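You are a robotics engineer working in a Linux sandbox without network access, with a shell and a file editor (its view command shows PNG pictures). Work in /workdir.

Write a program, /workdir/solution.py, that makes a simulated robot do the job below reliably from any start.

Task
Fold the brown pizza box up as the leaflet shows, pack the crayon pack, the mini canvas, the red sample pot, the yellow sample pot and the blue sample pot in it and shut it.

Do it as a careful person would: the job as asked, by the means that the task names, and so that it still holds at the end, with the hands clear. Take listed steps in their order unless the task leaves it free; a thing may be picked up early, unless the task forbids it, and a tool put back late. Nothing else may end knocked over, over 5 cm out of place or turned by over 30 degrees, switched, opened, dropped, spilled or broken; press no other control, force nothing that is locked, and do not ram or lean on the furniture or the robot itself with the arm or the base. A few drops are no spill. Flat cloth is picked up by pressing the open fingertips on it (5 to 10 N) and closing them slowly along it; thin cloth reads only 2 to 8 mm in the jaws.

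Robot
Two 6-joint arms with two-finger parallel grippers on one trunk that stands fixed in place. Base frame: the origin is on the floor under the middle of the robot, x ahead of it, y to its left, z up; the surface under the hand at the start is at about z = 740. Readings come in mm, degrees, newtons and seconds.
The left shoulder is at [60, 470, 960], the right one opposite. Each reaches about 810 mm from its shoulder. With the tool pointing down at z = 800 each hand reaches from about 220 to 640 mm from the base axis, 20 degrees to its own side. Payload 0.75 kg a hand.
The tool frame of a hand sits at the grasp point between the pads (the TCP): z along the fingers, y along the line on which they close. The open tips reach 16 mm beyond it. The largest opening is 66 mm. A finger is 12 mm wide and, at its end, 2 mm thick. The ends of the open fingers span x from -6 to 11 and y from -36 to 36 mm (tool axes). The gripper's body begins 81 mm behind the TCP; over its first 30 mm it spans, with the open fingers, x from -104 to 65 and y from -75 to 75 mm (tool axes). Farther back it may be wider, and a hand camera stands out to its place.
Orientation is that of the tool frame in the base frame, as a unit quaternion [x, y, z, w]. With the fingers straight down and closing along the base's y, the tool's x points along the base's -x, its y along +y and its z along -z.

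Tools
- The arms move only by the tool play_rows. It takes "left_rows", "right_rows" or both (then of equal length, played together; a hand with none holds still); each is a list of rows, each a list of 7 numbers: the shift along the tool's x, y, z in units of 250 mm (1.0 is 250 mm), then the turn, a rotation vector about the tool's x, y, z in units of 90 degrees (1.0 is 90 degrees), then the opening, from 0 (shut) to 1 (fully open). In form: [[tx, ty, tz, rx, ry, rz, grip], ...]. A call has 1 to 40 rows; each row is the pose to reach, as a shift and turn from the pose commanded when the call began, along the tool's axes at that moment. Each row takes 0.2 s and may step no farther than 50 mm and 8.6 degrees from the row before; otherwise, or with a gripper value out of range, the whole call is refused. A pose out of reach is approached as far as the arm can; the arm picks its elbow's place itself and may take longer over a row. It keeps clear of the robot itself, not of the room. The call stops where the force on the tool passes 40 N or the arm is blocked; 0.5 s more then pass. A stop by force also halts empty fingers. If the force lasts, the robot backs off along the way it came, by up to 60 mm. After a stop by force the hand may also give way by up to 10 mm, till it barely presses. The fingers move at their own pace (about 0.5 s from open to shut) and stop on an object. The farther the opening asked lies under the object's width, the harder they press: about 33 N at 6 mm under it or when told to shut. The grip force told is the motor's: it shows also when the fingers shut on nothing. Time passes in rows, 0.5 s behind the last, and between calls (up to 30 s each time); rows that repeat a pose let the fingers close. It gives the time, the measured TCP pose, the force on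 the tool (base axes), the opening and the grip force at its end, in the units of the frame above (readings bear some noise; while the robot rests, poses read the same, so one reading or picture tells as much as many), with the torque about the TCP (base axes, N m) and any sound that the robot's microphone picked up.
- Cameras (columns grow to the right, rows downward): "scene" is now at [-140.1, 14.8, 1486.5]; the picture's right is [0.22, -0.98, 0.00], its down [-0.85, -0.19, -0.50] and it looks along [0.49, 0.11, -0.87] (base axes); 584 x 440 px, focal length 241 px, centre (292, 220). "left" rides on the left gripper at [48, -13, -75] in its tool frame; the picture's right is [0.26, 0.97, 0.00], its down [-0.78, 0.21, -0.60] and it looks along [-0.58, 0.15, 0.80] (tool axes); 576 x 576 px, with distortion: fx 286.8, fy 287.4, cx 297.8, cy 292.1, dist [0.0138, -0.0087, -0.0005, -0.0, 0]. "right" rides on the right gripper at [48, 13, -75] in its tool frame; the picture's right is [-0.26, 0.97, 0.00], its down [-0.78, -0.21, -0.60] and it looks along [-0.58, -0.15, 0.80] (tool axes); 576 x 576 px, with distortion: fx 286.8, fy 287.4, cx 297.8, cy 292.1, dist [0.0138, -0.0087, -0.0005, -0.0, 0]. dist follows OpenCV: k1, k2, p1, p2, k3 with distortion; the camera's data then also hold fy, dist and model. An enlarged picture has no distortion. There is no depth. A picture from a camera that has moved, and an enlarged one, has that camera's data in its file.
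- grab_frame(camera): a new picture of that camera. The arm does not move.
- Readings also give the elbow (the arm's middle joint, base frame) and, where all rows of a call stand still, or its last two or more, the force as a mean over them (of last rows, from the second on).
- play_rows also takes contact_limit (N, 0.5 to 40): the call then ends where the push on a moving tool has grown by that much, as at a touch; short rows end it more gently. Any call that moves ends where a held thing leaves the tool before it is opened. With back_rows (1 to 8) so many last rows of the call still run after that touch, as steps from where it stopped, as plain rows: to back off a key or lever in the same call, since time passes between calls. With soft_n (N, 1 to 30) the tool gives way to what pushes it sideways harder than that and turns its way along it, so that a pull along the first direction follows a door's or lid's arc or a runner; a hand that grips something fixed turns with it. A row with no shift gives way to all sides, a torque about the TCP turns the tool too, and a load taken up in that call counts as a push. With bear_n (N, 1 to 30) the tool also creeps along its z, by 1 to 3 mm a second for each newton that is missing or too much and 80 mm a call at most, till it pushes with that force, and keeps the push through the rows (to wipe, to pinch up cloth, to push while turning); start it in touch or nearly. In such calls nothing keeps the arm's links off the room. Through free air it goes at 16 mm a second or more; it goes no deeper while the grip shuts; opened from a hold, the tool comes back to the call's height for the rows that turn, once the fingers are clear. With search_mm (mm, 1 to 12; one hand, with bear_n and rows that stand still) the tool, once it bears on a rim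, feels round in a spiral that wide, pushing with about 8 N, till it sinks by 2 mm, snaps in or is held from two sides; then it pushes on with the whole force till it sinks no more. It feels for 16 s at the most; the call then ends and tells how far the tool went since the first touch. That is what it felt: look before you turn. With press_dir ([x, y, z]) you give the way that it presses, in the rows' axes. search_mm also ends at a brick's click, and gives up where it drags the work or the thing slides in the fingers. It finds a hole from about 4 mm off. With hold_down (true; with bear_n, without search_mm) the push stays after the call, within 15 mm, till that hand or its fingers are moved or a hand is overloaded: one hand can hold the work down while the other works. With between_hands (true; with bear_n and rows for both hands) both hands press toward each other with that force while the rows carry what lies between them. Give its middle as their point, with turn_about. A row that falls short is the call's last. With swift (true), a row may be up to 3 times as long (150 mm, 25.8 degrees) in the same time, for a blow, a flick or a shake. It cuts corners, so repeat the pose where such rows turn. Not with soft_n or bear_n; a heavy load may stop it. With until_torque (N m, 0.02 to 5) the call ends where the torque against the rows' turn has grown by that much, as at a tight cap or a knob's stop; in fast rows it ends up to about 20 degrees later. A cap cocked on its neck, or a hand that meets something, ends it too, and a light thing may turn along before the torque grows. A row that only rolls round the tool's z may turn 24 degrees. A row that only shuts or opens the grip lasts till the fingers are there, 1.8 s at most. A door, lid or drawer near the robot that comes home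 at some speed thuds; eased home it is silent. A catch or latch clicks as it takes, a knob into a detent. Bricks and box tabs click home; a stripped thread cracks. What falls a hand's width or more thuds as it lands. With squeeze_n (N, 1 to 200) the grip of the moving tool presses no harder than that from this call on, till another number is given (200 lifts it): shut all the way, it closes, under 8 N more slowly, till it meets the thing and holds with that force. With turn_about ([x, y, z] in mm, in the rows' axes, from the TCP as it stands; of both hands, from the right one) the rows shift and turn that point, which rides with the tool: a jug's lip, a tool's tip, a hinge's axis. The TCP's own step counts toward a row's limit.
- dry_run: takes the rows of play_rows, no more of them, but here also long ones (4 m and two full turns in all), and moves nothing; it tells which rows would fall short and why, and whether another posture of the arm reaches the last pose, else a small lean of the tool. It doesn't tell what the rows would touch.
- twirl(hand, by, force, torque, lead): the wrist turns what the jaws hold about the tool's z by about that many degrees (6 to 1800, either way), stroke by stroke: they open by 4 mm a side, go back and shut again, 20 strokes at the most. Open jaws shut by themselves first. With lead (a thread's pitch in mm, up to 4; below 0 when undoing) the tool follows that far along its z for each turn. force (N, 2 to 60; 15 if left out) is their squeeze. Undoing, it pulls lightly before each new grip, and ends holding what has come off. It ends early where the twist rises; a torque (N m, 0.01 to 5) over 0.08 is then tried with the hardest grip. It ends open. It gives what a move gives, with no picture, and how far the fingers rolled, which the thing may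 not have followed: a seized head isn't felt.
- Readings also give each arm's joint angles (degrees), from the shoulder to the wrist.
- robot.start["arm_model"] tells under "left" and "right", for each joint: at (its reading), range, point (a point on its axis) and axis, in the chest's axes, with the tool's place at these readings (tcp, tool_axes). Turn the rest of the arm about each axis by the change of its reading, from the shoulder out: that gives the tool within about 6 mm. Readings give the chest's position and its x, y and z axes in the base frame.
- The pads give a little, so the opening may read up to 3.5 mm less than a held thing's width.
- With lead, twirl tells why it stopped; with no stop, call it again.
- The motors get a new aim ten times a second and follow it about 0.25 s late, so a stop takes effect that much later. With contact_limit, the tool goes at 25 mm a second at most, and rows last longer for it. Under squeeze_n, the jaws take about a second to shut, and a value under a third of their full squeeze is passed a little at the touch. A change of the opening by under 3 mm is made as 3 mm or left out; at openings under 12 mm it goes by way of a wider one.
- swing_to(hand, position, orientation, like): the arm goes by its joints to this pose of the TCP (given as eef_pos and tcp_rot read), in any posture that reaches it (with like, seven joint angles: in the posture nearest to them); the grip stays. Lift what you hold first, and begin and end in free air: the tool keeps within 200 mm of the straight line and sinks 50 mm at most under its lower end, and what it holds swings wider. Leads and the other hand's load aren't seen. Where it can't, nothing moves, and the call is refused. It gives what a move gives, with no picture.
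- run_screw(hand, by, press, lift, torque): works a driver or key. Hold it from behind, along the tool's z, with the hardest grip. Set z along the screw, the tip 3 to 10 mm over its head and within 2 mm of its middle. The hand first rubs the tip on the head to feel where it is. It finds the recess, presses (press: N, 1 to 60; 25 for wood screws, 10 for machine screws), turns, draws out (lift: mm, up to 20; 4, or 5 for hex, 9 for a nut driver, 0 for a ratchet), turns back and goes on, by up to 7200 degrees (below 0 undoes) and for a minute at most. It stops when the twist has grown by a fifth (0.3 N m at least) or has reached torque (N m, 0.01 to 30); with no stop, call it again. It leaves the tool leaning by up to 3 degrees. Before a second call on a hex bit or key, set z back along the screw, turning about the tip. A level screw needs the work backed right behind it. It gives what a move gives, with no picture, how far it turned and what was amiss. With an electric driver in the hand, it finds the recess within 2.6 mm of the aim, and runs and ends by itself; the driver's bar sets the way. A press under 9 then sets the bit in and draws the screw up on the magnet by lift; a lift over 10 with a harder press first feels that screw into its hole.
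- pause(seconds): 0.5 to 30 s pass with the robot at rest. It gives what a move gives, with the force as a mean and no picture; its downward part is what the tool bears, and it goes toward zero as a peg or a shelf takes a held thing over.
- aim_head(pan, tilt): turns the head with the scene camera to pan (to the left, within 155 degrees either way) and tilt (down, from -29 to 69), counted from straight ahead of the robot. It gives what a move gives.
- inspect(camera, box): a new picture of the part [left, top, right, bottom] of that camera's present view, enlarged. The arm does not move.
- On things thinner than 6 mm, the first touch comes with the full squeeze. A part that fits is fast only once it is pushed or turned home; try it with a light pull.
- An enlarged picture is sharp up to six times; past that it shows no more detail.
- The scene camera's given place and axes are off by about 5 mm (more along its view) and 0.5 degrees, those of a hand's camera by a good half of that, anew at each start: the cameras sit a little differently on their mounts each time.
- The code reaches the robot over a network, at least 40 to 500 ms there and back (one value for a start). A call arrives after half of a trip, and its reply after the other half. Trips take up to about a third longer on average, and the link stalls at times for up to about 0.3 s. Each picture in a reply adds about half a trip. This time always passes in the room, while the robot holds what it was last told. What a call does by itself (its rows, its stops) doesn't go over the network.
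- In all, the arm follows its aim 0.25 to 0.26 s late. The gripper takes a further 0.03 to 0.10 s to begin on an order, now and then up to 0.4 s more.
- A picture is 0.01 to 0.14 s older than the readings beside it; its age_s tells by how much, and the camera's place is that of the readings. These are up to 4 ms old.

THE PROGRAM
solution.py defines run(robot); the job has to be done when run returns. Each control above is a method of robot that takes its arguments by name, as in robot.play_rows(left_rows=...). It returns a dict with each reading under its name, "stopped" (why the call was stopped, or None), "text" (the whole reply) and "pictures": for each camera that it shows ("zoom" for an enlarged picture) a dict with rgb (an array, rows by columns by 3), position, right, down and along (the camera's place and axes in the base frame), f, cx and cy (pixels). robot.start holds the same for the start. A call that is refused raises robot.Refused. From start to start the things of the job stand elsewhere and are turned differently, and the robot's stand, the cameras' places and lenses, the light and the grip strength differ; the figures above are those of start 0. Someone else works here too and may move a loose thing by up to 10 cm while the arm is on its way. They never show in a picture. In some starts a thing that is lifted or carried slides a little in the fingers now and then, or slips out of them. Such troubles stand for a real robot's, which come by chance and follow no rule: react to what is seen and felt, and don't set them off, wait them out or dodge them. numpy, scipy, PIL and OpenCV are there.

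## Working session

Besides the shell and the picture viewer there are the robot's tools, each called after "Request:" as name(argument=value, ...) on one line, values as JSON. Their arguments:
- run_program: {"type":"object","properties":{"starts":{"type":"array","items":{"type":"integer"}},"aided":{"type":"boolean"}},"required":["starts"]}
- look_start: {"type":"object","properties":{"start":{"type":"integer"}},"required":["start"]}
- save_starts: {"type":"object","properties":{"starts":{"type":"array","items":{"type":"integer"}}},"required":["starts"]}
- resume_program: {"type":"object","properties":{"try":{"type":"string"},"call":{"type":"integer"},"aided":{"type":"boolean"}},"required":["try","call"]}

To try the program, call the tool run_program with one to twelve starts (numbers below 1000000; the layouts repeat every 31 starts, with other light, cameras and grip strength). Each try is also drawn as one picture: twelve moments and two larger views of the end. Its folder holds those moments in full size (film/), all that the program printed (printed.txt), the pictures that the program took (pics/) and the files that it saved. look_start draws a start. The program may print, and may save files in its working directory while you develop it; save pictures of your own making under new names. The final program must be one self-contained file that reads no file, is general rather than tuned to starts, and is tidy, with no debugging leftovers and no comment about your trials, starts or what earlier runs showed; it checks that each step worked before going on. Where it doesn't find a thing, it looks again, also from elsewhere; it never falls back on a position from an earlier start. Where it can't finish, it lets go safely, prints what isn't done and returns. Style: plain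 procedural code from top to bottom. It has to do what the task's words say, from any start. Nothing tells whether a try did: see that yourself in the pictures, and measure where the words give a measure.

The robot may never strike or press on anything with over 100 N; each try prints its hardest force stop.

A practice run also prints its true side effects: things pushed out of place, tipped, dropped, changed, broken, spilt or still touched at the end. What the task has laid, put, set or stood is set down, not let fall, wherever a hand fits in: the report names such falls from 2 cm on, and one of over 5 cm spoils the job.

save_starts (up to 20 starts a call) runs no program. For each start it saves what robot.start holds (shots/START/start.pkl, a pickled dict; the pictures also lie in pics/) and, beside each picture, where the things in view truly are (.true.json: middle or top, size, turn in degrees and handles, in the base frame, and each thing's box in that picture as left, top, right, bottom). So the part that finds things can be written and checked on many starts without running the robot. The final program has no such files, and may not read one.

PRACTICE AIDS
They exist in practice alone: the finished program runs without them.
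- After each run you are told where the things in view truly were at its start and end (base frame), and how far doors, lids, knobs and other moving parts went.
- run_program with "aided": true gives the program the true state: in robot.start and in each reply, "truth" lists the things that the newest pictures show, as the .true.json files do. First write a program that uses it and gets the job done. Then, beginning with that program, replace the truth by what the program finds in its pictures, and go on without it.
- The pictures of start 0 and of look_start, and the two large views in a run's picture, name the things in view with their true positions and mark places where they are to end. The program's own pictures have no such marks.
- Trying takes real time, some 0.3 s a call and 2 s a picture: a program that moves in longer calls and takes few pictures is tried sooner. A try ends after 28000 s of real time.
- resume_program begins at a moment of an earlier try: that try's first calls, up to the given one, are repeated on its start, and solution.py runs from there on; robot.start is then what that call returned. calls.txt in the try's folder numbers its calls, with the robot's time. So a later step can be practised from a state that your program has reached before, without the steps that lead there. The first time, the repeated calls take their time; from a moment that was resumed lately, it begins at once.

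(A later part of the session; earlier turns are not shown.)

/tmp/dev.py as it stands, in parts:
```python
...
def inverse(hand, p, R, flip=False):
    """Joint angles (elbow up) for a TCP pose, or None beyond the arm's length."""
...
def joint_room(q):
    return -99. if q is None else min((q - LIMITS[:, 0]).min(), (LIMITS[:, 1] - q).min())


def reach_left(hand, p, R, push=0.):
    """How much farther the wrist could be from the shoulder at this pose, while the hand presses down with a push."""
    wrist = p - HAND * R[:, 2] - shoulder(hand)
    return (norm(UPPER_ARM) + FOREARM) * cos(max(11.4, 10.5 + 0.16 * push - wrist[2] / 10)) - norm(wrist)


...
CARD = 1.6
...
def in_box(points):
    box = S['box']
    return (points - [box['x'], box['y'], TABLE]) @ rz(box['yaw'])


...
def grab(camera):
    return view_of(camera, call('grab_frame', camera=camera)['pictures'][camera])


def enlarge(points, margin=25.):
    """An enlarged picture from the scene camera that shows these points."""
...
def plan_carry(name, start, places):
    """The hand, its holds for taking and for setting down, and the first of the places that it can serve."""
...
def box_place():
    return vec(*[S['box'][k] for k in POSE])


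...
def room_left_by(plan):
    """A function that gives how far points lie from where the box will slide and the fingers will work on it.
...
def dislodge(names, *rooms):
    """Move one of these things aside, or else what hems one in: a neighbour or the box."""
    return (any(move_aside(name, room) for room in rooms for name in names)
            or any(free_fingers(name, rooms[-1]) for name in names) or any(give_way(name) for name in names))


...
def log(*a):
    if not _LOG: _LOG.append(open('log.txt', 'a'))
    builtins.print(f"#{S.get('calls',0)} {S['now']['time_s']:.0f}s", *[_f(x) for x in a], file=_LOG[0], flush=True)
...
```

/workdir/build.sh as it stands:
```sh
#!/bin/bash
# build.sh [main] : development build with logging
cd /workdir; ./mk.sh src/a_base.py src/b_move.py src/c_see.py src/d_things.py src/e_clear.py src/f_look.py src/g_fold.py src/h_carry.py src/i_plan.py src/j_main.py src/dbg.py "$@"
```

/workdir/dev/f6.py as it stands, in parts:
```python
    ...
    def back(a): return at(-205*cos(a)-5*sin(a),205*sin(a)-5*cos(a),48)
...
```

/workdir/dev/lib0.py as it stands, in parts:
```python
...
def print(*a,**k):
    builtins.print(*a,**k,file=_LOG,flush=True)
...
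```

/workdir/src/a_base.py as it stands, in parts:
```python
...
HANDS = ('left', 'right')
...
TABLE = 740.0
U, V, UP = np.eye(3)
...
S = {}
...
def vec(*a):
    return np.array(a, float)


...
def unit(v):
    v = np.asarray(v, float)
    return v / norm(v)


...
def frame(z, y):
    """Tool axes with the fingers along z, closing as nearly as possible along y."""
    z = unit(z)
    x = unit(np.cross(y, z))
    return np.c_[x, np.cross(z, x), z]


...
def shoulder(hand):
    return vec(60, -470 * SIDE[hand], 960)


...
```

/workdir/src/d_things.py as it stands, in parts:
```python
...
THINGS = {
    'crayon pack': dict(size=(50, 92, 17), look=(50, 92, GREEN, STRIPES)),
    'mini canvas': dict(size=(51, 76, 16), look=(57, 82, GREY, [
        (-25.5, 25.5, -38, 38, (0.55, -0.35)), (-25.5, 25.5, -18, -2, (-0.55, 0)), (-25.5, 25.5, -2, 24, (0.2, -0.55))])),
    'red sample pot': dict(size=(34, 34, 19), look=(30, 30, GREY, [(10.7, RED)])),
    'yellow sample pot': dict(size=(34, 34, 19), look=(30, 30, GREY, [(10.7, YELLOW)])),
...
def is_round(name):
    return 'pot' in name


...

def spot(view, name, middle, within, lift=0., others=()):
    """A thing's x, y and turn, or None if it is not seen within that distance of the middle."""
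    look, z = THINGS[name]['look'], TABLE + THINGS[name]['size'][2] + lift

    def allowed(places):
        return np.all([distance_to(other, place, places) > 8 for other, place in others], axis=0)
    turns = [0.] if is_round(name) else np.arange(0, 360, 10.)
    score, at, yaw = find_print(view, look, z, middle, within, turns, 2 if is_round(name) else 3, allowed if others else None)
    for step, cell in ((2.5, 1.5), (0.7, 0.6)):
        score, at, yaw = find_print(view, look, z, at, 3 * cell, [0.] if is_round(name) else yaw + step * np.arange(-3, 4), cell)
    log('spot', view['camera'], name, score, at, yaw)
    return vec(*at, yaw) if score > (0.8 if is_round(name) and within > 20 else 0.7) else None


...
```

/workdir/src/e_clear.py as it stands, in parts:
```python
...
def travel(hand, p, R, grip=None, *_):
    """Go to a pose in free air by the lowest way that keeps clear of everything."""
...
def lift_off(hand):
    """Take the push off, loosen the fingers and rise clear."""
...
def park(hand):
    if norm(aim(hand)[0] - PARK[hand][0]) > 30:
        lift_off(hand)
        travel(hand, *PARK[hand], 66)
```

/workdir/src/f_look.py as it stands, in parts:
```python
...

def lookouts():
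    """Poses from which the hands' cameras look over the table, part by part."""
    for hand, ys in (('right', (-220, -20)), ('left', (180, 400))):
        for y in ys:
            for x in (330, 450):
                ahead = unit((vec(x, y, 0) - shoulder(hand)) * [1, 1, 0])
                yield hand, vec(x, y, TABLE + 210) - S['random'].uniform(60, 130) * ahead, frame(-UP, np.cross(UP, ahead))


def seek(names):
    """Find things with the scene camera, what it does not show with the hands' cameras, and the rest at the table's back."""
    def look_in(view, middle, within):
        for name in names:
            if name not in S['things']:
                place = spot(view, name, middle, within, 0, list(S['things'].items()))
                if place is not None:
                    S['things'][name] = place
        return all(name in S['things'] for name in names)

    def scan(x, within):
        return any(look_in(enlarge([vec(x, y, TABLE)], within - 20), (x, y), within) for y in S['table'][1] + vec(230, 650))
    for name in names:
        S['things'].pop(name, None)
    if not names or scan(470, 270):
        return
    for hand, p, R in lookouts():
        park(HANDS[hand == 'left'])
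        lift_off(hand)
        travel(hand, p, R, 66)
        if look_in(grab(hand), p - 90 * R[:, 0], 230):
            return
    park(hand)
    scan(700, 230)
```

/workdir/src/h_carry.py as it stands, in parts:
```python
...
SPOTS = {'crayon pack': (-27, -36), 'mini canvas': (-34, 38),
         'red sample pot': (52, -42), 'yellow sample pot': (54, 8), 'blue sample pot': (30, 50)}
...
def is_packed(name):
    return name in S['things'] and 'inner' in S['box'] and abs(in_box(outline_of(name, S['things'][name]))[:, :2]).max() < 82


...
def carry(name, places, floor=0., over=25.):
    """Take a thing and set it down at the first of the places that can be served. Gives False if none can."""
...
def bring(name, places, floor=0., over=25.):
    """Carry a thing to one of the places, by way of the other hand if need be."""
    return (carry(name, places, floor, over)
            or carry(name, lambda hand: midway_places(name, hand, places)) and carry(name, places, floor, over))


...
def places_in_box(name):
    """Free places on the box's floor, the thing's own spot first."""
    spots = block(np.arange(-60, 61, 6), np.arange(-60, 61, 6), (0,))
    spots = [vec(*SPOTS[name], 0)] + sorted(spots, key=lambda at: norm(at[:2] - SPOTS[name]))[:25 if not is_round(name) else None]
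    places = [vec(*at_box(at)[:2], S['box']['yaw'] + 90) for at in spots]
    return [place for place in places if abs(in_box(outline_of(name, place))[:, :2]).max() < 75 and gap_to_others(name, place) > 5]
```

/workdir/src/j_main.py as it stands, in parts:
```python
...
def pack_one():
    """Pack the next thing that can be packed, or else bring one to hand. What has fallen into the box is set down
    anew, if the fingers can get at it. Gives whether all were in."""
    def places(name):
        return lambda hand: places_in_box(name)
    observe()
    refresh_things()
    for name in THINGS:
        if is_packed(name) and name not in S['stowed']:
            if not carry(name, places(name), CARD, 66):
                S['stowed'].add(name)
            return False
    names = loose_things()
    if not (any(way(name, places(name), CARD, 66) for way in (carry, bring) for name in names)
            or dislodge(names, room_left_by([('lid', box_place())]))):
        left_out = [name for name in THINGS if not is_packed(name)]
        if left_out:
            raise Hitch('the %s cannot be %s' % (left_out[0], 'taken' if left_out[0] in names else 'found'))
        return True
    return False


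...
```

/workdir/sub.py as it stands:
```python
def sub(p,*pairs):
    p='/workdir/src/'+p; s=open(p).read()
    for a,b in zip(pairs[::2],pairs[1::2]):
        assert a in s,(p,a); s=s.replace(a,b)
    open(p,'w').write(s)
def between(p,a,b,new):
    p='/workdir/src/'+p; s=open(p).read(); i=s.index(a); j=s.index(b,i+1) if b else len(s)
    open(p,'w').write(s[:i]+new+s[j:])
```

```bash
cd /workdir; grep -n "stowed" src/a_base.py; python3 - <<'E'
exec(open('/workdir/sub.py').read())
sub('src/d_things.py', '''def spot(view, name, middle, within, lift=0., others=()):
    """A thing's x, y and turn, or None if it is not seen within that distance of the middle."""''',
'''def spot(view, name, middle, within, lift=0., others=(), faintly=False):
    """A thing's x, y and turn, or None if it is not seen within that distance of the middle."""''',
'''    return vec(*at, yaw) if score > (0.8 if is_round(name) and within > 20 else 0.7) else None''',
'''    return vec(*at, yaw) if score > (0.8 if is_round(name) and within > 20 else 0.7) - 0.14 * faintly else None''')
between('src/f_look.py', 'def lookouts():', '    scan(700, 230)', 'XXX') if False else None
s = open('src/f_look.py').read()
s = s[:s.index('def lookouts():')] + '''def lookouts():
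    """Poses from which the hands' cameras look over the table, part by part."""
    for hand, y, xs in (('right', -220, (330, 450, 590)), ('right', -20, (330, 450)), ('left', 180, (330, 450)), ('left', 400, (330, 450))):
        for x in xs:
            ahead = unit((vec(x, y, 0) - shoulder(hand)) * [1, 1, 0])
            yield hand, vec(x, y, TABLE + 210) - S['random'].uniform(60, 130) * ahead, frame(-UP, np.cross(UP, ahead))


def seek(names):
    """Find things with the scene camera, what it does not show with the hands' cameras, and the rest at the table's back.
    What is still missing when it is to be packed may be one that shows faintly in a glare."""
    def look_in(view, middle, within, faintly=False):
        for name in names:
            if name not in S['things']:
                place = spot(view, name, middle, within, 0, list(S['things'].items()), faintly)
                if place is not None:
                    S['things'][name] = place
        return all(name in S['things'] for name in names)

    def scan(x, within, faintly=False):
        middles = [(x, y) for y in S['table'][1] + vec(230, 650)]
        return any(look_in(enlarge([vec(*middle, TABLE)], within - 20), middle, within, faintly) for middle in middles)
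    for name in names:
        S['things'].pop(name, None)
    if not names or scan(470, 270):
        return
    for hand, p, R in lookouts():
        park(HANDS[hand == 'left'])
        lift_off(hand)
        travel(hand, p, R, 66)
        if look_in(grab(hand), p - 90 * R[:, 0], 230):
            return
    park(hand)
    if not scan(700, 230) and S['step'] == 'pack' and not scan(470, 270, True):
        scan(700, 230, True)
'''
open('src/f_look.py', 'w').write(s)
s = open('src/h_carry.py').read()
s += '''

def tidy_box():
    """Make room in the box: set a packed thing nearer to its own spot. Gives False if there is none to be moved."""
    def off_spot(name, place):
        return norm(in_box(vec(*place[:2], TABLE))[:2] - SPOTS[name])
    for name in THINGS:
        if is_packed(name) and S['tidied'][name] < 2:
            nearer = [place for place in places_in_box(name) if off_spot(name, place) < off_spot(name, S['things'][name]) - 4]
            if nearer and carry(name, lambda hand: nearer, CARD, 66):
                S['tidied'][name] += 1
                return True
    return False
'''
open('src/h_carry.py', 'w').write(s)
sub('src/j_main.py', '''    if not (any(way(name, places(name), CARD, 66) for way in (carry, bring) for name in names)
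            or dislodge(names, room_left_by([('lid', box_place())]))):
''', '''    if not (any(carry(name, places(name), CARD, 66) for name in names) or names and tidy_box()
            or any(bring(name, places(name), CARD, 66) for name in names) or dislodge(names, room_left_by([('lid', box_place())]))):
''')
E
grep -n "pushes" src/a_base.py; sed -n '/^def travel/,/^def lift_off/p' src/e_clear.py
```

```text
def travel(hand, p, R, grip=None, *_):
    """Go to a pose in free air by the lowest way that keeps clear of everything."""
    if hand in S['pinned']:
        lift_off(hand)
    grip = S['grip'][hand] if grip is None else grip
    clearance, start, goal = clearance_for(hand), S['aim'][hand], inverse(hand, p, R)
    if joint_room(goal) < 0:
        raise Hitch('a place is out of the %s arm\'s reach' % hand)

    def room(q):
        at, axes = forward(hand, q)
        points = arm_points(hand, q, grip if norm(at - aim(hand)[0]) > 120 else max(grip, S['grip'][hand]))
        if S['load'] is not None:
            points = np.r_[points, S['load'] @ axes.T + at]
        return min(clearance(points), points[:, 2].min() - TABLE)
    need, ends, best = min(25, room(start), room(goal)) - 3, (forward(hand, start), (p, R)), (-np.inf, None)
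    for rise, back in [(None, 0)] + [(rise, back) for rise in (0, 40, 90, 150, 220) for back in (0, 80)]:
        stations = [start, goal]
        if rise is not None:
            level = max(at[2] for at, _ in ends) + rise
            stations[1:1] = [inverse(hand, vec(*at[:2], level) - back * unit((at - shoulder(hand)) * [1, 1, 0]), axes) for at, axes in ends]
        if any(joint_room(q) < 2 or reach_left(hand, *forward(hand, q)) < -2 for q in stations[1:-1]):
            continue
        track = [q for a, b in zip(stations, stations[1:]) if abs(a - b).max() > 0.01 or rise is None for q in leg(hand, a, b)]
        least = min(room(q) for a, b in zip([start] + track, track) for q in (b, (a + b) / 2)) if track else -np.inf
        if least > best[0]:
            best = least, track
        if least >= need:
            break
    log('  travel', hand, rise, back, len(best[1]), 'need', need, 'got', best[0]) if best[0] < max(need, 8) or (rise or 0) > 40 else None
    if best[0] < min(need - 1, 5):
        raise Hitch('there is no clear way for the %s hand' % hand)
    play({hand: [(q, grip, np.zeros(3)) for q in best[1]]})
    if norm(pose(hand)[0] - p) > 9:
        log('  astray', hand, pose(hand)[0] - p)
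        settle(hand)
        if norm(pose(hand)[0] - p) > 18:
            raise Hitch('the %s hand does not get to its place' % hand)


def lift_off(hand):Traceback (most recent call last):
  File "<stdin>", line 2, in <module>
  File "<string>", line 2, in sub
FileNotFoundError: [Errno 2] No such file or directory: '/workdir/src/src/d_things.py'
```

```bash
cd /workdir; grep -n "stowed\|pushes" src/*.py | head; python3 - <<'E'
exec(open('/workdir/sub.py').read())
sub('d_things.py', '''def spot(view, name, middle, within, lift=0., others=()):''',
'''def spot(view, name, middle, within, lift=0., others=(), faintly=False):''',
'''    return vec(*at, yaw) if score > (0.8 if is_round(name) and within > 20 else 0.7) else None''',
'''    return vec(*at, yaw) if score > (0.8 if is_round(name) and within > 20 else 0.7) - 0.14 * faintly else None''')
s = open('src/f_look.py').read()
s = s[:s.index('def lookouts():')] + '''def lookouts():
    """Poses from which the hands' cameras look over the table, part by part."""
    for hand, y, xs in (('right', -220, (330, 450, 570)), ('right', -20, (330, 450)), ('left', 180, (330, 450)), ('left', 400, (330, 450))):
        for x in xs:
            ahead = unit((vec(x, y, 0) - shoulder(hand)) * [1, 1, 0])
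            yield hand, vec(x, y, TABLE + 210) - S['random'].uniform(60, 130) * ahead, frame(-UP, np.cross(UP, ahead))


def seek(names):
    """Find things with the scene camera, what it does not show with the hands' cameras, and the rest at the table's back.
    For what is still missing when it is to be packed, a faint likeness will do, as a print has in a glare."""
    def look_in(view, middle, within, faintly=False):
        for name in names:
            if name not in S['things']:
                place = spot(view, name, middle, within, 0, list(S['things'].items()), faintly)
                if place is not None:
                    S['things'][name] = place
        return all(name in S['things'] for name in names)

    def scan(x, within, faintly=False):
        middles = [(x, y) for y in S['table'][1] + vec(230, 650)]
        return any(look_in(enlarge([vec(*middle, TABLE)], within - 20), middle, within, faintly) for middle in middles)
    for name in names:
        S['things'].pop(name, None)
    if not names or scan(470, 270):
        return
    for hand, p, R in lookouts():
        park(HANDS[hand == 'left'])
        lift_off(hand)
        travel(hand, p, R, 66)
        if look_in(grab(hand), p - 90 * R[:, 0], 230):
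            return
    park(hand)
    if not scan(700, 230) and S['step'] == 'pack' and not scan(470, 270, True):
        scan(700, 230, True)
'''
open('src/f_look.py', 'w').write(s)
s = open('src/h_carry.py').read()
s += '''

def tidy_box():
    """Make room in the box: set a packed thing nearer to its own spot. Gives False if there is none to be moved."""
    def off_spot(name, place):
        return norm(in_box(vec(*place[:2], TABLE))[:2] - SPOTS[name])
    for name in THINGS:
        if is_packed(name) and S['tidied'][name] < 2:
            nearer = [place for place in places_in_box(name) if off_spot(name, place) < off_spot(name, S['things'][name]) - 4]
            if nearer and carry(name, lambda hand: nearer, CARD, 66):
                S['tidied'][name] += 1
                return True
    return False
'''
open('src/h_carry.py', 'w').write(s)
sub('j_main.py', '''    if not (any(way(name, places(name), CARD, 66) for way in (carry, bring) for name in names)
            or dislodge(names, room_left_by([('lid', box_place())]))):
''', '''    if not (any(carry(name, places(name), CARD, 66) for name in names) or names and tidy_box()
            or any(bring(name, places(name), CARD, 66) for name in names) or dislodge(names, room_left_by([('lid', box_place())]))):
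''')
E
sed -n '/^def begin/,/^def call/p' src/b_move.py
```

```text
src/b_move.py:43:    S.update(robot=robot, now=robot.start, step=STEPS[0], heard='', things={}, leaflet=None, load=None, pinned={}, firm={}, stowed=set(),
src/b_move.py:44:             pushes=collections.Counter(), shy=0., random=np.random.default_rng(0),
src/b_move.py:60:    """Joint angles, openings and pushes along straight lines through (place, axes, opening, push) points."""
src/h_carry.py:183:    S['stowed'].discard(name)
src/h_carry.py:198:    S['stowed'].add(name)
src/h_carry.py:271:    manners = np.roll([(0, 6), (7, 4), (3, 1)], -(S['pushes'][name] % 2), 0)
src/h_carry.py:303:    S['pushes'][name] += 1
src/j_main.py:13:        if is_packed(name) and name not in S['stowed']:
src/j_main.py:15:                S['stowed'].add(name)
def begin(robot):
    S.update(robot=robot, now=robot.start, step=STEPS[0], heard='', things={}, leaflet=None, load=None, pinned={}, firm={}, stowed=set(),
             pushes=collections.Counter(), shy=0., random=np.random.default_rng(0),
             offset={h: np.zeros(6) for h in HANDS}, mount={c: np.zeros(6) for c in HANDS + ('scene',)})
    S.update(aim={h: joints(h) for h in HANDS}, lean={h: np.zeros(6) for h in HANDS},
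             push={h: np.zeros(3) for h in HANDS}, command={h: read_pose(h) for h in HANDS},
             grip={h: min(66., opening(h)) for h in HANDS})


def command_for(hand, q, lean, push):
    """The pose to command so that the joints stand at q while the fingertips exert the push."""
    middle, half = friction_band(hand, q)
    points, axes, p, R = chain(hand, q)
    torque = (np.cross(p + 16 * R[:, 2] - points, push) * axes).sum(1) / 1000
    return forward(hand, q - S['offset'][hand] + middle + half * lean + torque / STIFFNESS)


def trace(hand, way, step=15.):
    """Joint angles, openings and pushes along straight lines through (place, axes, opening, push) points."""
    q, grip, push = S['aim'][hand], S['grip'][hand], S['push'][hand]
    p0, R0 = forward(hand, q)
    track = []
    for point in way:
        p, R, g, f = [old if new is None else new
                      for old, new in zip((p0, R0, grip, np.zeros(3)), tuple(point) + (None,) * 3)]
        swing = turn_of(R0.T @ R)
        n = max(1, int(np.ceil(max(norm(p - p0) / step, norm(swing) / min(5.5, step / 2.5), norm(f - push) / 6) - 1e-6)))
        for t in np.arange(1, n + 1) / n:
            new = inverse(hand, p0 + t * (p - p0), R0 @ turn(t * swing), q[4] < 0)
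            if joint_room(new) < 0 or abs(new - q).max() > 40:
                raise Hitch('the %s arm cannot follow its way' % hand)
            q = new
            track.append((q, grip + t * (g - grip), push + t * (f - push)))
        p0, R0, grip, push = p, R, g, f
    return track


def commands(hand, track, length, rest):
    """Poses to command along a joint track: each joint is led by its friction, and the fingers, being quicker, follow a row later."""
    q, lean, (p, R) = S['aim'][hand], S['lean'][hand], S['command'][hand]
    track = track + [track[-1]] * (length - len(track) + (2 if rest else 0))
    grips = [S['grip'][hand]] + [grip for _, grip, _ in track]
    result = []
    for i, ((new, _, push), grip) in enumerate(zip(track, grips)):
        lean = np.clip(lean + (new - q) / 0.12, -1, 1) * (i < length + 1)
        q = new
        place, axes = command_for(hand, q, lean, push)
        swing = turn_of(R.T @ axes)
        share = 1 / max(1, norm(place - p) / 49, norm(swing) / 8.4)
        p, R = p + share * (place - p), R @ turn(share * swing)
        result.append((p, R, grip, q, lean, push))
    return result


def rows_to(hand, poses):
    p0, R0 = S['command'][hand]
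    return [np.r_[R0.T @ (p - p0) / 250, turn_of(R0.T @ R) / 90, np.clip(g / 66, 0, 1)].tolist() for p, R, g, *_ in poses]


def settle(hand):
    """Command the hand's aim as an absolute pose."""
    q = S['aim'][hand]
    place, axes = command_for(hand, q, S['lean'][hand], S['push'][hand])
    try:
        call('swing_to', hand=hand, position=place.tolist(), orientation=Rotation.from_matrix(axes).as_quat().tolist(),
             like=np.insert(q - S['offset'][hand], 2, 0).tolist())
        S['command'][hand] = place, axes
    except S['robot'].Refused as refusal:
        log('  REFUSED', str(refusal)[:200])
        stay(hand)
        S['command'][hand] = read_pose(hand)


def stay(hand):
    S['aim'][hand], S['lean'][hand], S['push'][hand] = joints(hand), np.zeros(6), np.zeros(3)


def play(tracks, rest=True, **options):
    """Play joint tracks, one for each hand named."""
    length = max(len(t) for t in tracks.values())
    todo = {h: commands(h, t, length, rest) for h, t in tracks.items()}
    while any(todo.values()):
        count = min(40, *map(len, todo.values()))
        try:
            reply = call('play_rows', **{h + '_rows': rows_to(h, todo[h][:count]) for h in todo}, **options)
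        except S['robot'].Refused as refusal:
            for h in todo:
                settle(h)
            raise Hitch(str(refusal))
        why = reply['stopped'] or ('out of reach' if 'out of reach' in reply['text'] else '')
        if 'meet the robot' in reply['text']:
            S['shy'] = min(S['shy'] + 4, 20)
        row = re.search(r'row (\d+)', why)
        done = min(count, max(1, int(row.group(1)))) if row else count
        for h in todo:
            p, R, S['grip'][h], S['aim'][h], S['lean'][h], S['push'][h] = todo[h][done - 1]
            S['command'][h] = p, R
            todo[h] = todo[h][done:]
        if why:
            pins = [h for h in S['pinned'] if h not in todo and h + ' hand): the force' in why]
            for h in pins:
                S['push'][h] = 0.75 * S['push'][h]
            harmless = pins or 'held thing' in why and S['load'] is None
            for h in HANDS:
                if h in todo and not harmless:
                    stay(h)
                settle(h)
            if not harmless:
                raise Hitch(why)


def move(hand, *way, step=15., **options):
    play({hand: trace(hand, way, step)}, **options)
```

```bash
cd /workdir; python3 - <<'E'
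exec(open('/workdir/sub.py').read())
sub('b_move.py', "pushes=collections.Counter(), shy=0.,", "pushes=collections.Counter(), tidied=collections.Counter(), shy=0.,")
E
./build.sh; cp solution.py /tmp/dev.py; cat >> /tmp/p257.py <<'E'
S['tidied'] = collections.Counter()
dev.carry = lambda name, places, *a: print('carry', name, [in_box(vec(*p[:2], TABLE))[:2] for p in places('right')][:3], plan_carry(name, S['things'][name], places) is not None) or True
print(tidy_box())
for y, x in ((-220, 570),):
    for back in (60, 130):
        ahead = unit((vec(x, y, 0) - shoulder('right')) * [1, 1, 0]); p, R = vec(x, y, TABLE + 210) - back * ahead, frame(-UP, np.cross(UP, ahead))
        print(p, inverse('right', p, R), joint_room(inverse('right', p, R)), reach_left('right', p, R), p - 90 * R[:, 0])
E
python3 /tmp/p257.py | tail -4
```

```text
carry mini canvas [array([-34.,  38.]), array([-36.,  36.]), array([-36.,  42.])] True
True
[ 516.1 -246.4  950. ] [26.1 32.  64.3  0.  83.7  0. ] 38.02359497439723 51.63757341953158 [ 596.9 -206.8  950. ]
[ 453.3 -277.2  950. ] [26.1 17.7 87.3  0.  75.   0. ] 51.00070717437518 116.57123299702033 [ 534.1 -237.6  950. ]
```

Request:
run_program(starts=[257,262])

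```text
start 257: the program ran to its end; ended at 1365 s after 607 calls; force stops 0; side effects: none; picture: runs/142_start257/film.png
truly, at the start (base frame, mm): brown pizza box middle [481.0, 172.0, 741.0], turned 4.0 degrees; crayon pack middle [304.0, -52.0, 748.0], turned 90.0 degrees; brown pizza box inside top [481.0, 173.0, 742.0], turned 4.0 degrees; mini canvas middle [454.0, -162.0, 748.0], turned 81.0 degrees; red sample pot middle [601.0, -128.0, 749.0], turned -94.0 degrees; yellow sample pot middle [326.0, -130.0, 749.0], turned -138.0 degrees; blue sample pot middle [541.0, -113.0, 749.0], turned -134.0 degrees; brown pizza box left front ear middle [373.0, 43.0, 741.0], turned to -0.0 degrees (shut 90.0, open 0.0); brown pizza box left side middle [365.0, 164.0, 741.0], turned to 0.0 degrees (shut 90.0, open 0.0); brown pizza box front wall middle [490.0, 52.0, 741.0], turned to -0.0 degrees (shut 90.0, open 0.0); brown pizza box wall top middle [492.0, 23.0, 741.0], turned to -0.0 degrees (shut 90.0, open 0.0); brown pizza box inner wall middle [494.0, -5.0, 741.0], turned to -0.0 degrees (shut 90.0, open 0.0); brown pizza box left back ear middle [356.0, 283.0, 741.0], turned to 0.0 degrees (shut 90.0, open 0.0); brown pizza box back wall middle [473.0, 292.0, 741.0], turned to -0.0 degrees (shut 90.0, open 0.0); brown pizza box right front ear middle [606.0, 59.0, 741.0], turned to -0.0 degrees (shut 90.0, open 0.0); brown pizza box right side middle [598.0, 180.0, 741.0], turned to 0.0 degrees (shut 90.0, open 0.0)
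truly, at the end (base frame, mm): brown pizza box middle [391.0, -51.0, 741.0], turned -4.0 degrees; crayon pack middle [360.0, -84.0, 750.0], turned -95.0 degrees; brown pizza box inside top [391.0, -50.0, 742.0], turned -4.0 degrees; mini canvas middle [360.0, -9.0, 750.0], turned -95.0 degrees; red sample pot middle [440.0, -95.0, 751.0], turned -109.0 degrees; blue sample pot middle [425.0, -2.0, 751.0], turned -120.0 degrees; brown pizza box wall top middle [384.0, -143.0, 793.0], turned to 89.9 degrees (shut 90.0, open 0.0); brown pizza box left front ear middle [322.0, -138.0, 767.0], turned to 89.6 degrees (shut 90.0, open 0.0); brown pizza box front wall middle [383.0, -145.0, 767.0], turned to 89.5 degrees (shut 90.0, open 0.0); brown pizza box inner wall middle [384.0, -140.0, 767.0], turned to 89.3 degrees (shut 90.0, open 0.0); brown pizza box lid flap middle [384.0, -137.0, 765.0], turned to 87.5 degrees (shut 90.0, open 0.0)
truly, parts that move: brown pizza box left front ear turns from 90 (shut) to 0 (open) degrees: -0 at the start, -27.7 to 154.9 on the way, 89.6 at the end; brown pizza box left side turns from 90 (shut) to 0 (open) degrees: 0 at the start, 0 to 150 on the way, 89.2 at the end; brown pizza box front wall turns from 90 (shut) to 0 (open) degrees: -0 at the start, -0 to 90.5 on the way, 89.5 at the end; brown pizza box wall top turns from 90 (shut) to 0 (open) degrees: -0 at the start, -0.1 to 102.1 on the way, 89.9 at the end; brown pizza box inner wall turns from 90 (shut) to 0 (open) degrees: -0 at the start, -0 to 107.5 on the way, 89.3 at the end; brown pizza box left back ear turns from 90 (shut) to 0 (open) degrees: 0 at the start, -27.7 to 156.1 on the way, 89.6 at the end; brown pizza box back wall turns from 90 (shut) to 0 (open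) degrees: -0 at the start, -0.2 to 90.5 on the way, 89.3 at the end; brown pizza box right front ear turns from 90 (shut) to 0 (open) degrees: -0 at the start, -42.9 to 154.2 on the way, 89.6 at the end
The box is folded, packed and shut.

start 262: the program ran to its end; ended at 1396 s after 585 calls; force stops 0; side effects: none; picture: runs/142_start262/film.png
truly, at the start (base frame, mm): brown pizza box middle [400.0, 37.0, 741.0], turned 28.0 degrees; crayon pack middle [456.0, -271.0, 748.0], turned -80.0 degrees; brown pizza box inside top [400.0, 39.0, 742.0], turned 28.0 degrees; mini canvas middle [311.0, -304.0, 748.0], turned -123.0 degrees; red sample pot middle [675.0, -299.0, 749.0], turned -125.0 degrees; yellow sample pot middle [592.0, -170.0, 749.0], turned 163.0 degrees; blue sample pot middle [393.0, -346.0, 749.0], turned 19.0 degrees; brown pizza box left side middle [296.0, -17.0, 741.0], turned to 0.0 degrees (shut 90.0, open 0.0); brown pizza box back wall middle [344.0, 144.0, 741.0], turned to -0.0 degrees (shut 90.0, open 0.0); brown pizza box left back ear middle [241.0, 89.0, 741.0], turned to 0.0 degrees (shut 90.0, open 0.0); brown pizza box front wall middle [456.0, -69.0, 741.0], turned to -0.0 degrees (shut 90.0, open 0.0); brown pizza box left front ear middle [353.0, -124.0, 741.0], turned to -0.0 degrees (shut 90.0, open 0.0); brown pizza box right side middle [504.0, 92.0, 741.0], turned to 0.0 degrees (shut 90.0, open 0.0); brown pizza box wall top middle [469.0, -95.0, 741.0], turned to -0.0 degrees (shut 90.0, open 0.0); brown pizza box right back ear middle [448.0, 198.0, 741.0], turned to 0.0 degrees (shut 90.0, open 0.0); brown pizza box inner wall middle [482.0, -119.0, 741.0], turned to -0.0 degrees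 (shut 90.0, open 0.0)
truly, at the end (base frame, mm): brown pizza box middle [383.0, -43.0, 741.0], turned 1.0 degrees; brown pizza box wall top middle [386.0, -136.0, 793.0], turned to 89.0 degrees (shut 90.0, open 0.0); brown pizza box front wall middle [386.0, -138.0, 767.0], turned to 89.5 degrees (shut 90.0, open 0.0); brown pizza box inner wall middle [386.0, -133.0, 767.0], turned to 90.2 degrees (shut 90.0, open 0.0); brown pizza box lid flap middle [386.0, -130.0, 765.0], turned to 87.8 degrees (shut 90.0, open 0.0)
truly, parts that move: brown pizza box left side turns from 90 (shut) to 0 (open) degrees: 0 at the start, 0 to 150.9 on the way, 89.5 at the end; brown pizza box back wall turns from 90 (shut) to 0 (open) degrees: -0 at the start, -0.2 to 90.5 on the way, 89.5 at the end; brown pizza box left back ear turns from 90 (shut) to 0 (open) degrees: 0 at the start, -31.1 to 153 on the way, 89.6 at the end; brown pizza box front wall turns from 90 (shut) to 0 (open) degrees: -0 at the start, -0 to 90.6 on the way, 89.5 at the end; brown pizza box left front ear turns from 90 (shut) to 0 (open) degrees: -0 at the start, -31.2 to 156.1 on the way, 89.6 at the end; brown pizza box right side turns from 90 (shut) to 0 (open) degrees: 0 at the start, 0 to 149.2 on the way, 89.3 at the end; brown pizza box wall top turns from 90 (shut) to 0 (open) degrees: -0 at the start, -0 to 102.5 on the way, 89 at the end; brown pizza box right back ear turns from 90 (shut) to 0 (open) degrees: 0 at the start, -27.4 to 164.3 on the way, 89.6 at the end
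The box is folded, packed and shut.
```

```bash
cd /workdir; grep -h " take \|HITCH" runs/142_start257/log.txt | cut -c1-170; echo; grep -h " take \|HITCH\|spot .* red" runs/142_start262/log.txt | cut -c1-170 | awk '/spot/{n++; if(n>10) next} {print}'; python3 final.py; cp solution.py old/final_143.py; rm -rf old/src_143; cp -r src old/src_143; python3 -m pyflakes solution.py; wc -l solution.py; diff old/final_141.py solution.py
```

```text
#52 133s take crayon pack right height -0.07 width 48.9 tilt 0.0 off 30.0 to [562.0 -193.4 90.0]
#67 172s take mini canvas right height 0.21 width 50.4 tilt 0.0 off 0.0 to [286.0 10.6 0.0]
#85 211s take mini canvas left height 2.1 width 50.4 tilt 0.0 off 0.0 to [298.0 550.6 -71.3]
#102 245s take yellow sample pot right height 0.7 width 32.8 tilt 0.0 off 0.0 to [286.0 -193.4 0.0]
#492 1118s take crayon pack right height -1.32 width 48.9 tilt 0.0 off 0.0 to [356.4 -84.5 86.0]
#510 1153s take mini canvas left height 0.89 width 50.4 tilt 0.0 off 0.0 to [354.6 -10.1 86.0]
#530 1194s take red sample pot right height 0.08 width 32.8 tilt 24.0 off 0.0 to [434.9 -95.5 86.1]
#548 1227s take yellow sample pot right height 0.65 width 32.8 tilt 0.0 off 0.0 to [440.2 -46.2 86.0]
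#565 1256s take blue sample pot right height 0.86 width 33.0 tilt 12.0 off 0.0 to [419.2 -2.8 86.0]

#44 105s spot scene red sample pot 0.76 [676.0 -299.1] 0.0
#45 105s spot scene red sample pot 0.25 [345.4 485.2] 0.0
#47 118s spot right red sample pot 0.49 [384.5 -246.8] 0.0
#49 121s spot right red sample pot 0.46 [392.3 -244.6] 0.0
#51 124s spot right red sample pot 0.59 [676.4 -296.7] 0.0
#53 128s spot right red sample pot 0.39 [235.4 -136.4] 0.0
#55 131s spot right red sample pot 0.44 [393.0 -234.3] 0.0
#58 138s spot left red sample pot 0.27 [228.3 395.6] 0.0
#60 141s spot left red sample pot 0.19 [649.4 3.1] 0.0
#62 144s spot left red sample pot 0.38 [338.2 497.3] 0.0
#258 625s take crayon pack right height -0.12 width 49.0 tilt 0.0 off 0.0 to [478.0 -315.7 -69.7]
#474 1142s take crayon pack right height 1.57 width 49.0 tilt 0.0 off 0.0 to [359.0 -77.7 91.3]
#491 1176s take mini canvas right height 0.75 width 50.4 tilt 0.0 off 0.0 to [350.3 -3.5 91.3]
#509 1212s take red sample pot right height -0.03 width 32.8 tilt 24.0 off 0.0 to [438.1 -81.8 91.3]
#526 1245s take yellow sample pot right height 1.23 width 32.8 tilt 12.0 off 0.0 to [439.0 -31.7 91.3]
#543 1278s take blue sample pot right height 0.38 width 32.8 tilt 12.0 off 0.0 to [414.0 9.6 91.3]
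2308 lines; longest 148
2307 solution.py
201c201
<              pushes=collections.Counter(), shy=0., random=np.random.default_rng(0),
---
>              pushes=collections.Counter(), tidied=collections.Counter(), shy=0., random=np.random.default_rng(0),
783c783
< def spot(view, name, middle, within, lift=0., others=()):
---
> def spot(view, name, middle, within, lift=0., others=(), faintly=False):
793c793
<     return vec(*at, yaw) if score > (0.8 if is_round(name) and within > 20 else 0.7) else None
---
>     return vec(*at, yaw) if score > (0.8 if is_round(name) and within > 20 else 0.7) - 0.14 * faintly else None
1112,1116c1112,1115
<     for hand, ys in (('right', (-220, -20)), ('left', (180, 400))):
<         for y in ys:
<             for x in (330, 450):
<                 ahead = unit((vec(x, y, 0) - shoulder(hand)) * [1, 1, 0])
<                 yield hand, vec(x, y, TABLE + 210) - S['random'].uniform(60, 130) * ahead, frame(-UP, np.cross(UP, ahead))
---
>     for hand, y, xs in (('right', -220, (330, 450, 570)), ('right', -20, (330, 450)), ('left', 180, (330, 450)), ('left', 400, (330, 450))):
>         for x in xs:
>             ahead = unit((vec(x, y, 0) - shoulder(hand)) * [1, 1, 0])
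>             yield hand, vec(x, y, TABLE + 210) - S['random'].uniform(60, 130) * ahead, frame(-UP, np.cross(UP, ahead))
1120,1121c1119,1121
<     """Find things with the scene camera, what it does not show with the hands' cameras, and the rest at the table's back."""
<     def look_in(view, middle, within):
---
>     """Find things with the scene camera, what it does not show with the hands' cameras, and the rest at the table's back.
>     For what is still missing when it is to be packed, a faint likeness will do, as a print has in a glare."""
>     def look_in(view, middle, within, faintly=False):
1124c1124
<                 place = spot(view, name, middle, within, 0, list(S['things'].items()))
---
>                 place = spot(view, name, middle, within, 0, list(S['things'].items()), faintly)
1129,1130c1129,1131
<     def scan(x, within):
<         return any(look_in(enlarge([vec(x, y, TABLE)], within - 20), (x, y), within) for y in S['table'][1] + vec(230, 650))
---
>     def scan(x, within, faintly=False):
>         middles = [(x, y) for y in S['table'][1] + vec(230, 650)]
>         return any(look_in(enlarge([vec(*middle, TABLE)], within - 20), middle, within, faintly) for middle in middles)
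1142c1143,1144
<     scan(700, 230)
---
>     if not scan(700, 230) and S['step'] == 'pack' and not scan(470, 270, True):
>         scan(700, 230, True)
1905a1908,1920
> def tidy_box():
>     """Make room in the box: set a packed thing nearer to its own spot. Gives False if there is none to be moved."""
>     def off_spot(name, place):
>         return norm(in_box(vec(*place[:2], TABLE))[:2] - SPOTS[name])
>     for name in THINGS:
>         if is_packed(name) and S['tidied'][name] < 2:
>             nearer = [place for place in places_in_box(name) if off_spot(name, place) < off_spot(name, S['things'][name]) - 4]
>             if nearer and carry(name, lambda hand: nearer, CARD, 66):
>                 S['tidied'][name] += 1
>                 return True
>     return False
> 
> 
2219,2220c2234,2235
<     if not (any(way(name, places(name), CARD, 66) for way in (carry, bring) for name in names)
<             or dislodge(names, room_left_by([('lid', box_place())]))):
---
>     if not (any(carry(name, places(name), CARD, 66) for name in names) or names and tidy_box()
>             or any(bring(name, places(name), CARD, 66) for name in names) or dislodge(names, room_left_by([('lid', box_place())]))):
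python3.13: No module named pyflakes
```

```bash
cd /workdir; grep -h "spot .* red" runs/142_start262/log.txt | cut -c1-120 | sed -n '11,16p;$p'; grep -h "spot right red" runs/142_start262/log.txt | tail -3; grep -c "log(\|pickle\|open(" solution.py
```

```text
#64 147s spot left red sample pot 0.43 [461.2 496.5] 0.0
#66 150s spot scene red sample pot 0.76 [676.0 -299.1] 0.0
#67 150s spot scene red sample pot 0.22 [852.0 321.7] 0.0
#92 208s spot scene red sample pot 0.52 [681.4 -297.7] 0.0
#93 208s spot scene red sample pot 0.22 [341.1 485.4] 0.0
#98 226s spot right red sample pot 0.49 [382.7 -247.9] 0.0
#517 1229s spot right red sample pot 0.75 [436.7 -82.4] 0.0
#102 232s spot right red sample pot 0.91 [675.9 -299.2] 0.0
#505 1204s spot right red sample pot 0.92 [676.5 -298.3] 0.0
#517 1229s spot right red sample pot 0.75 [436.7 -82.4] 0.0
3
```

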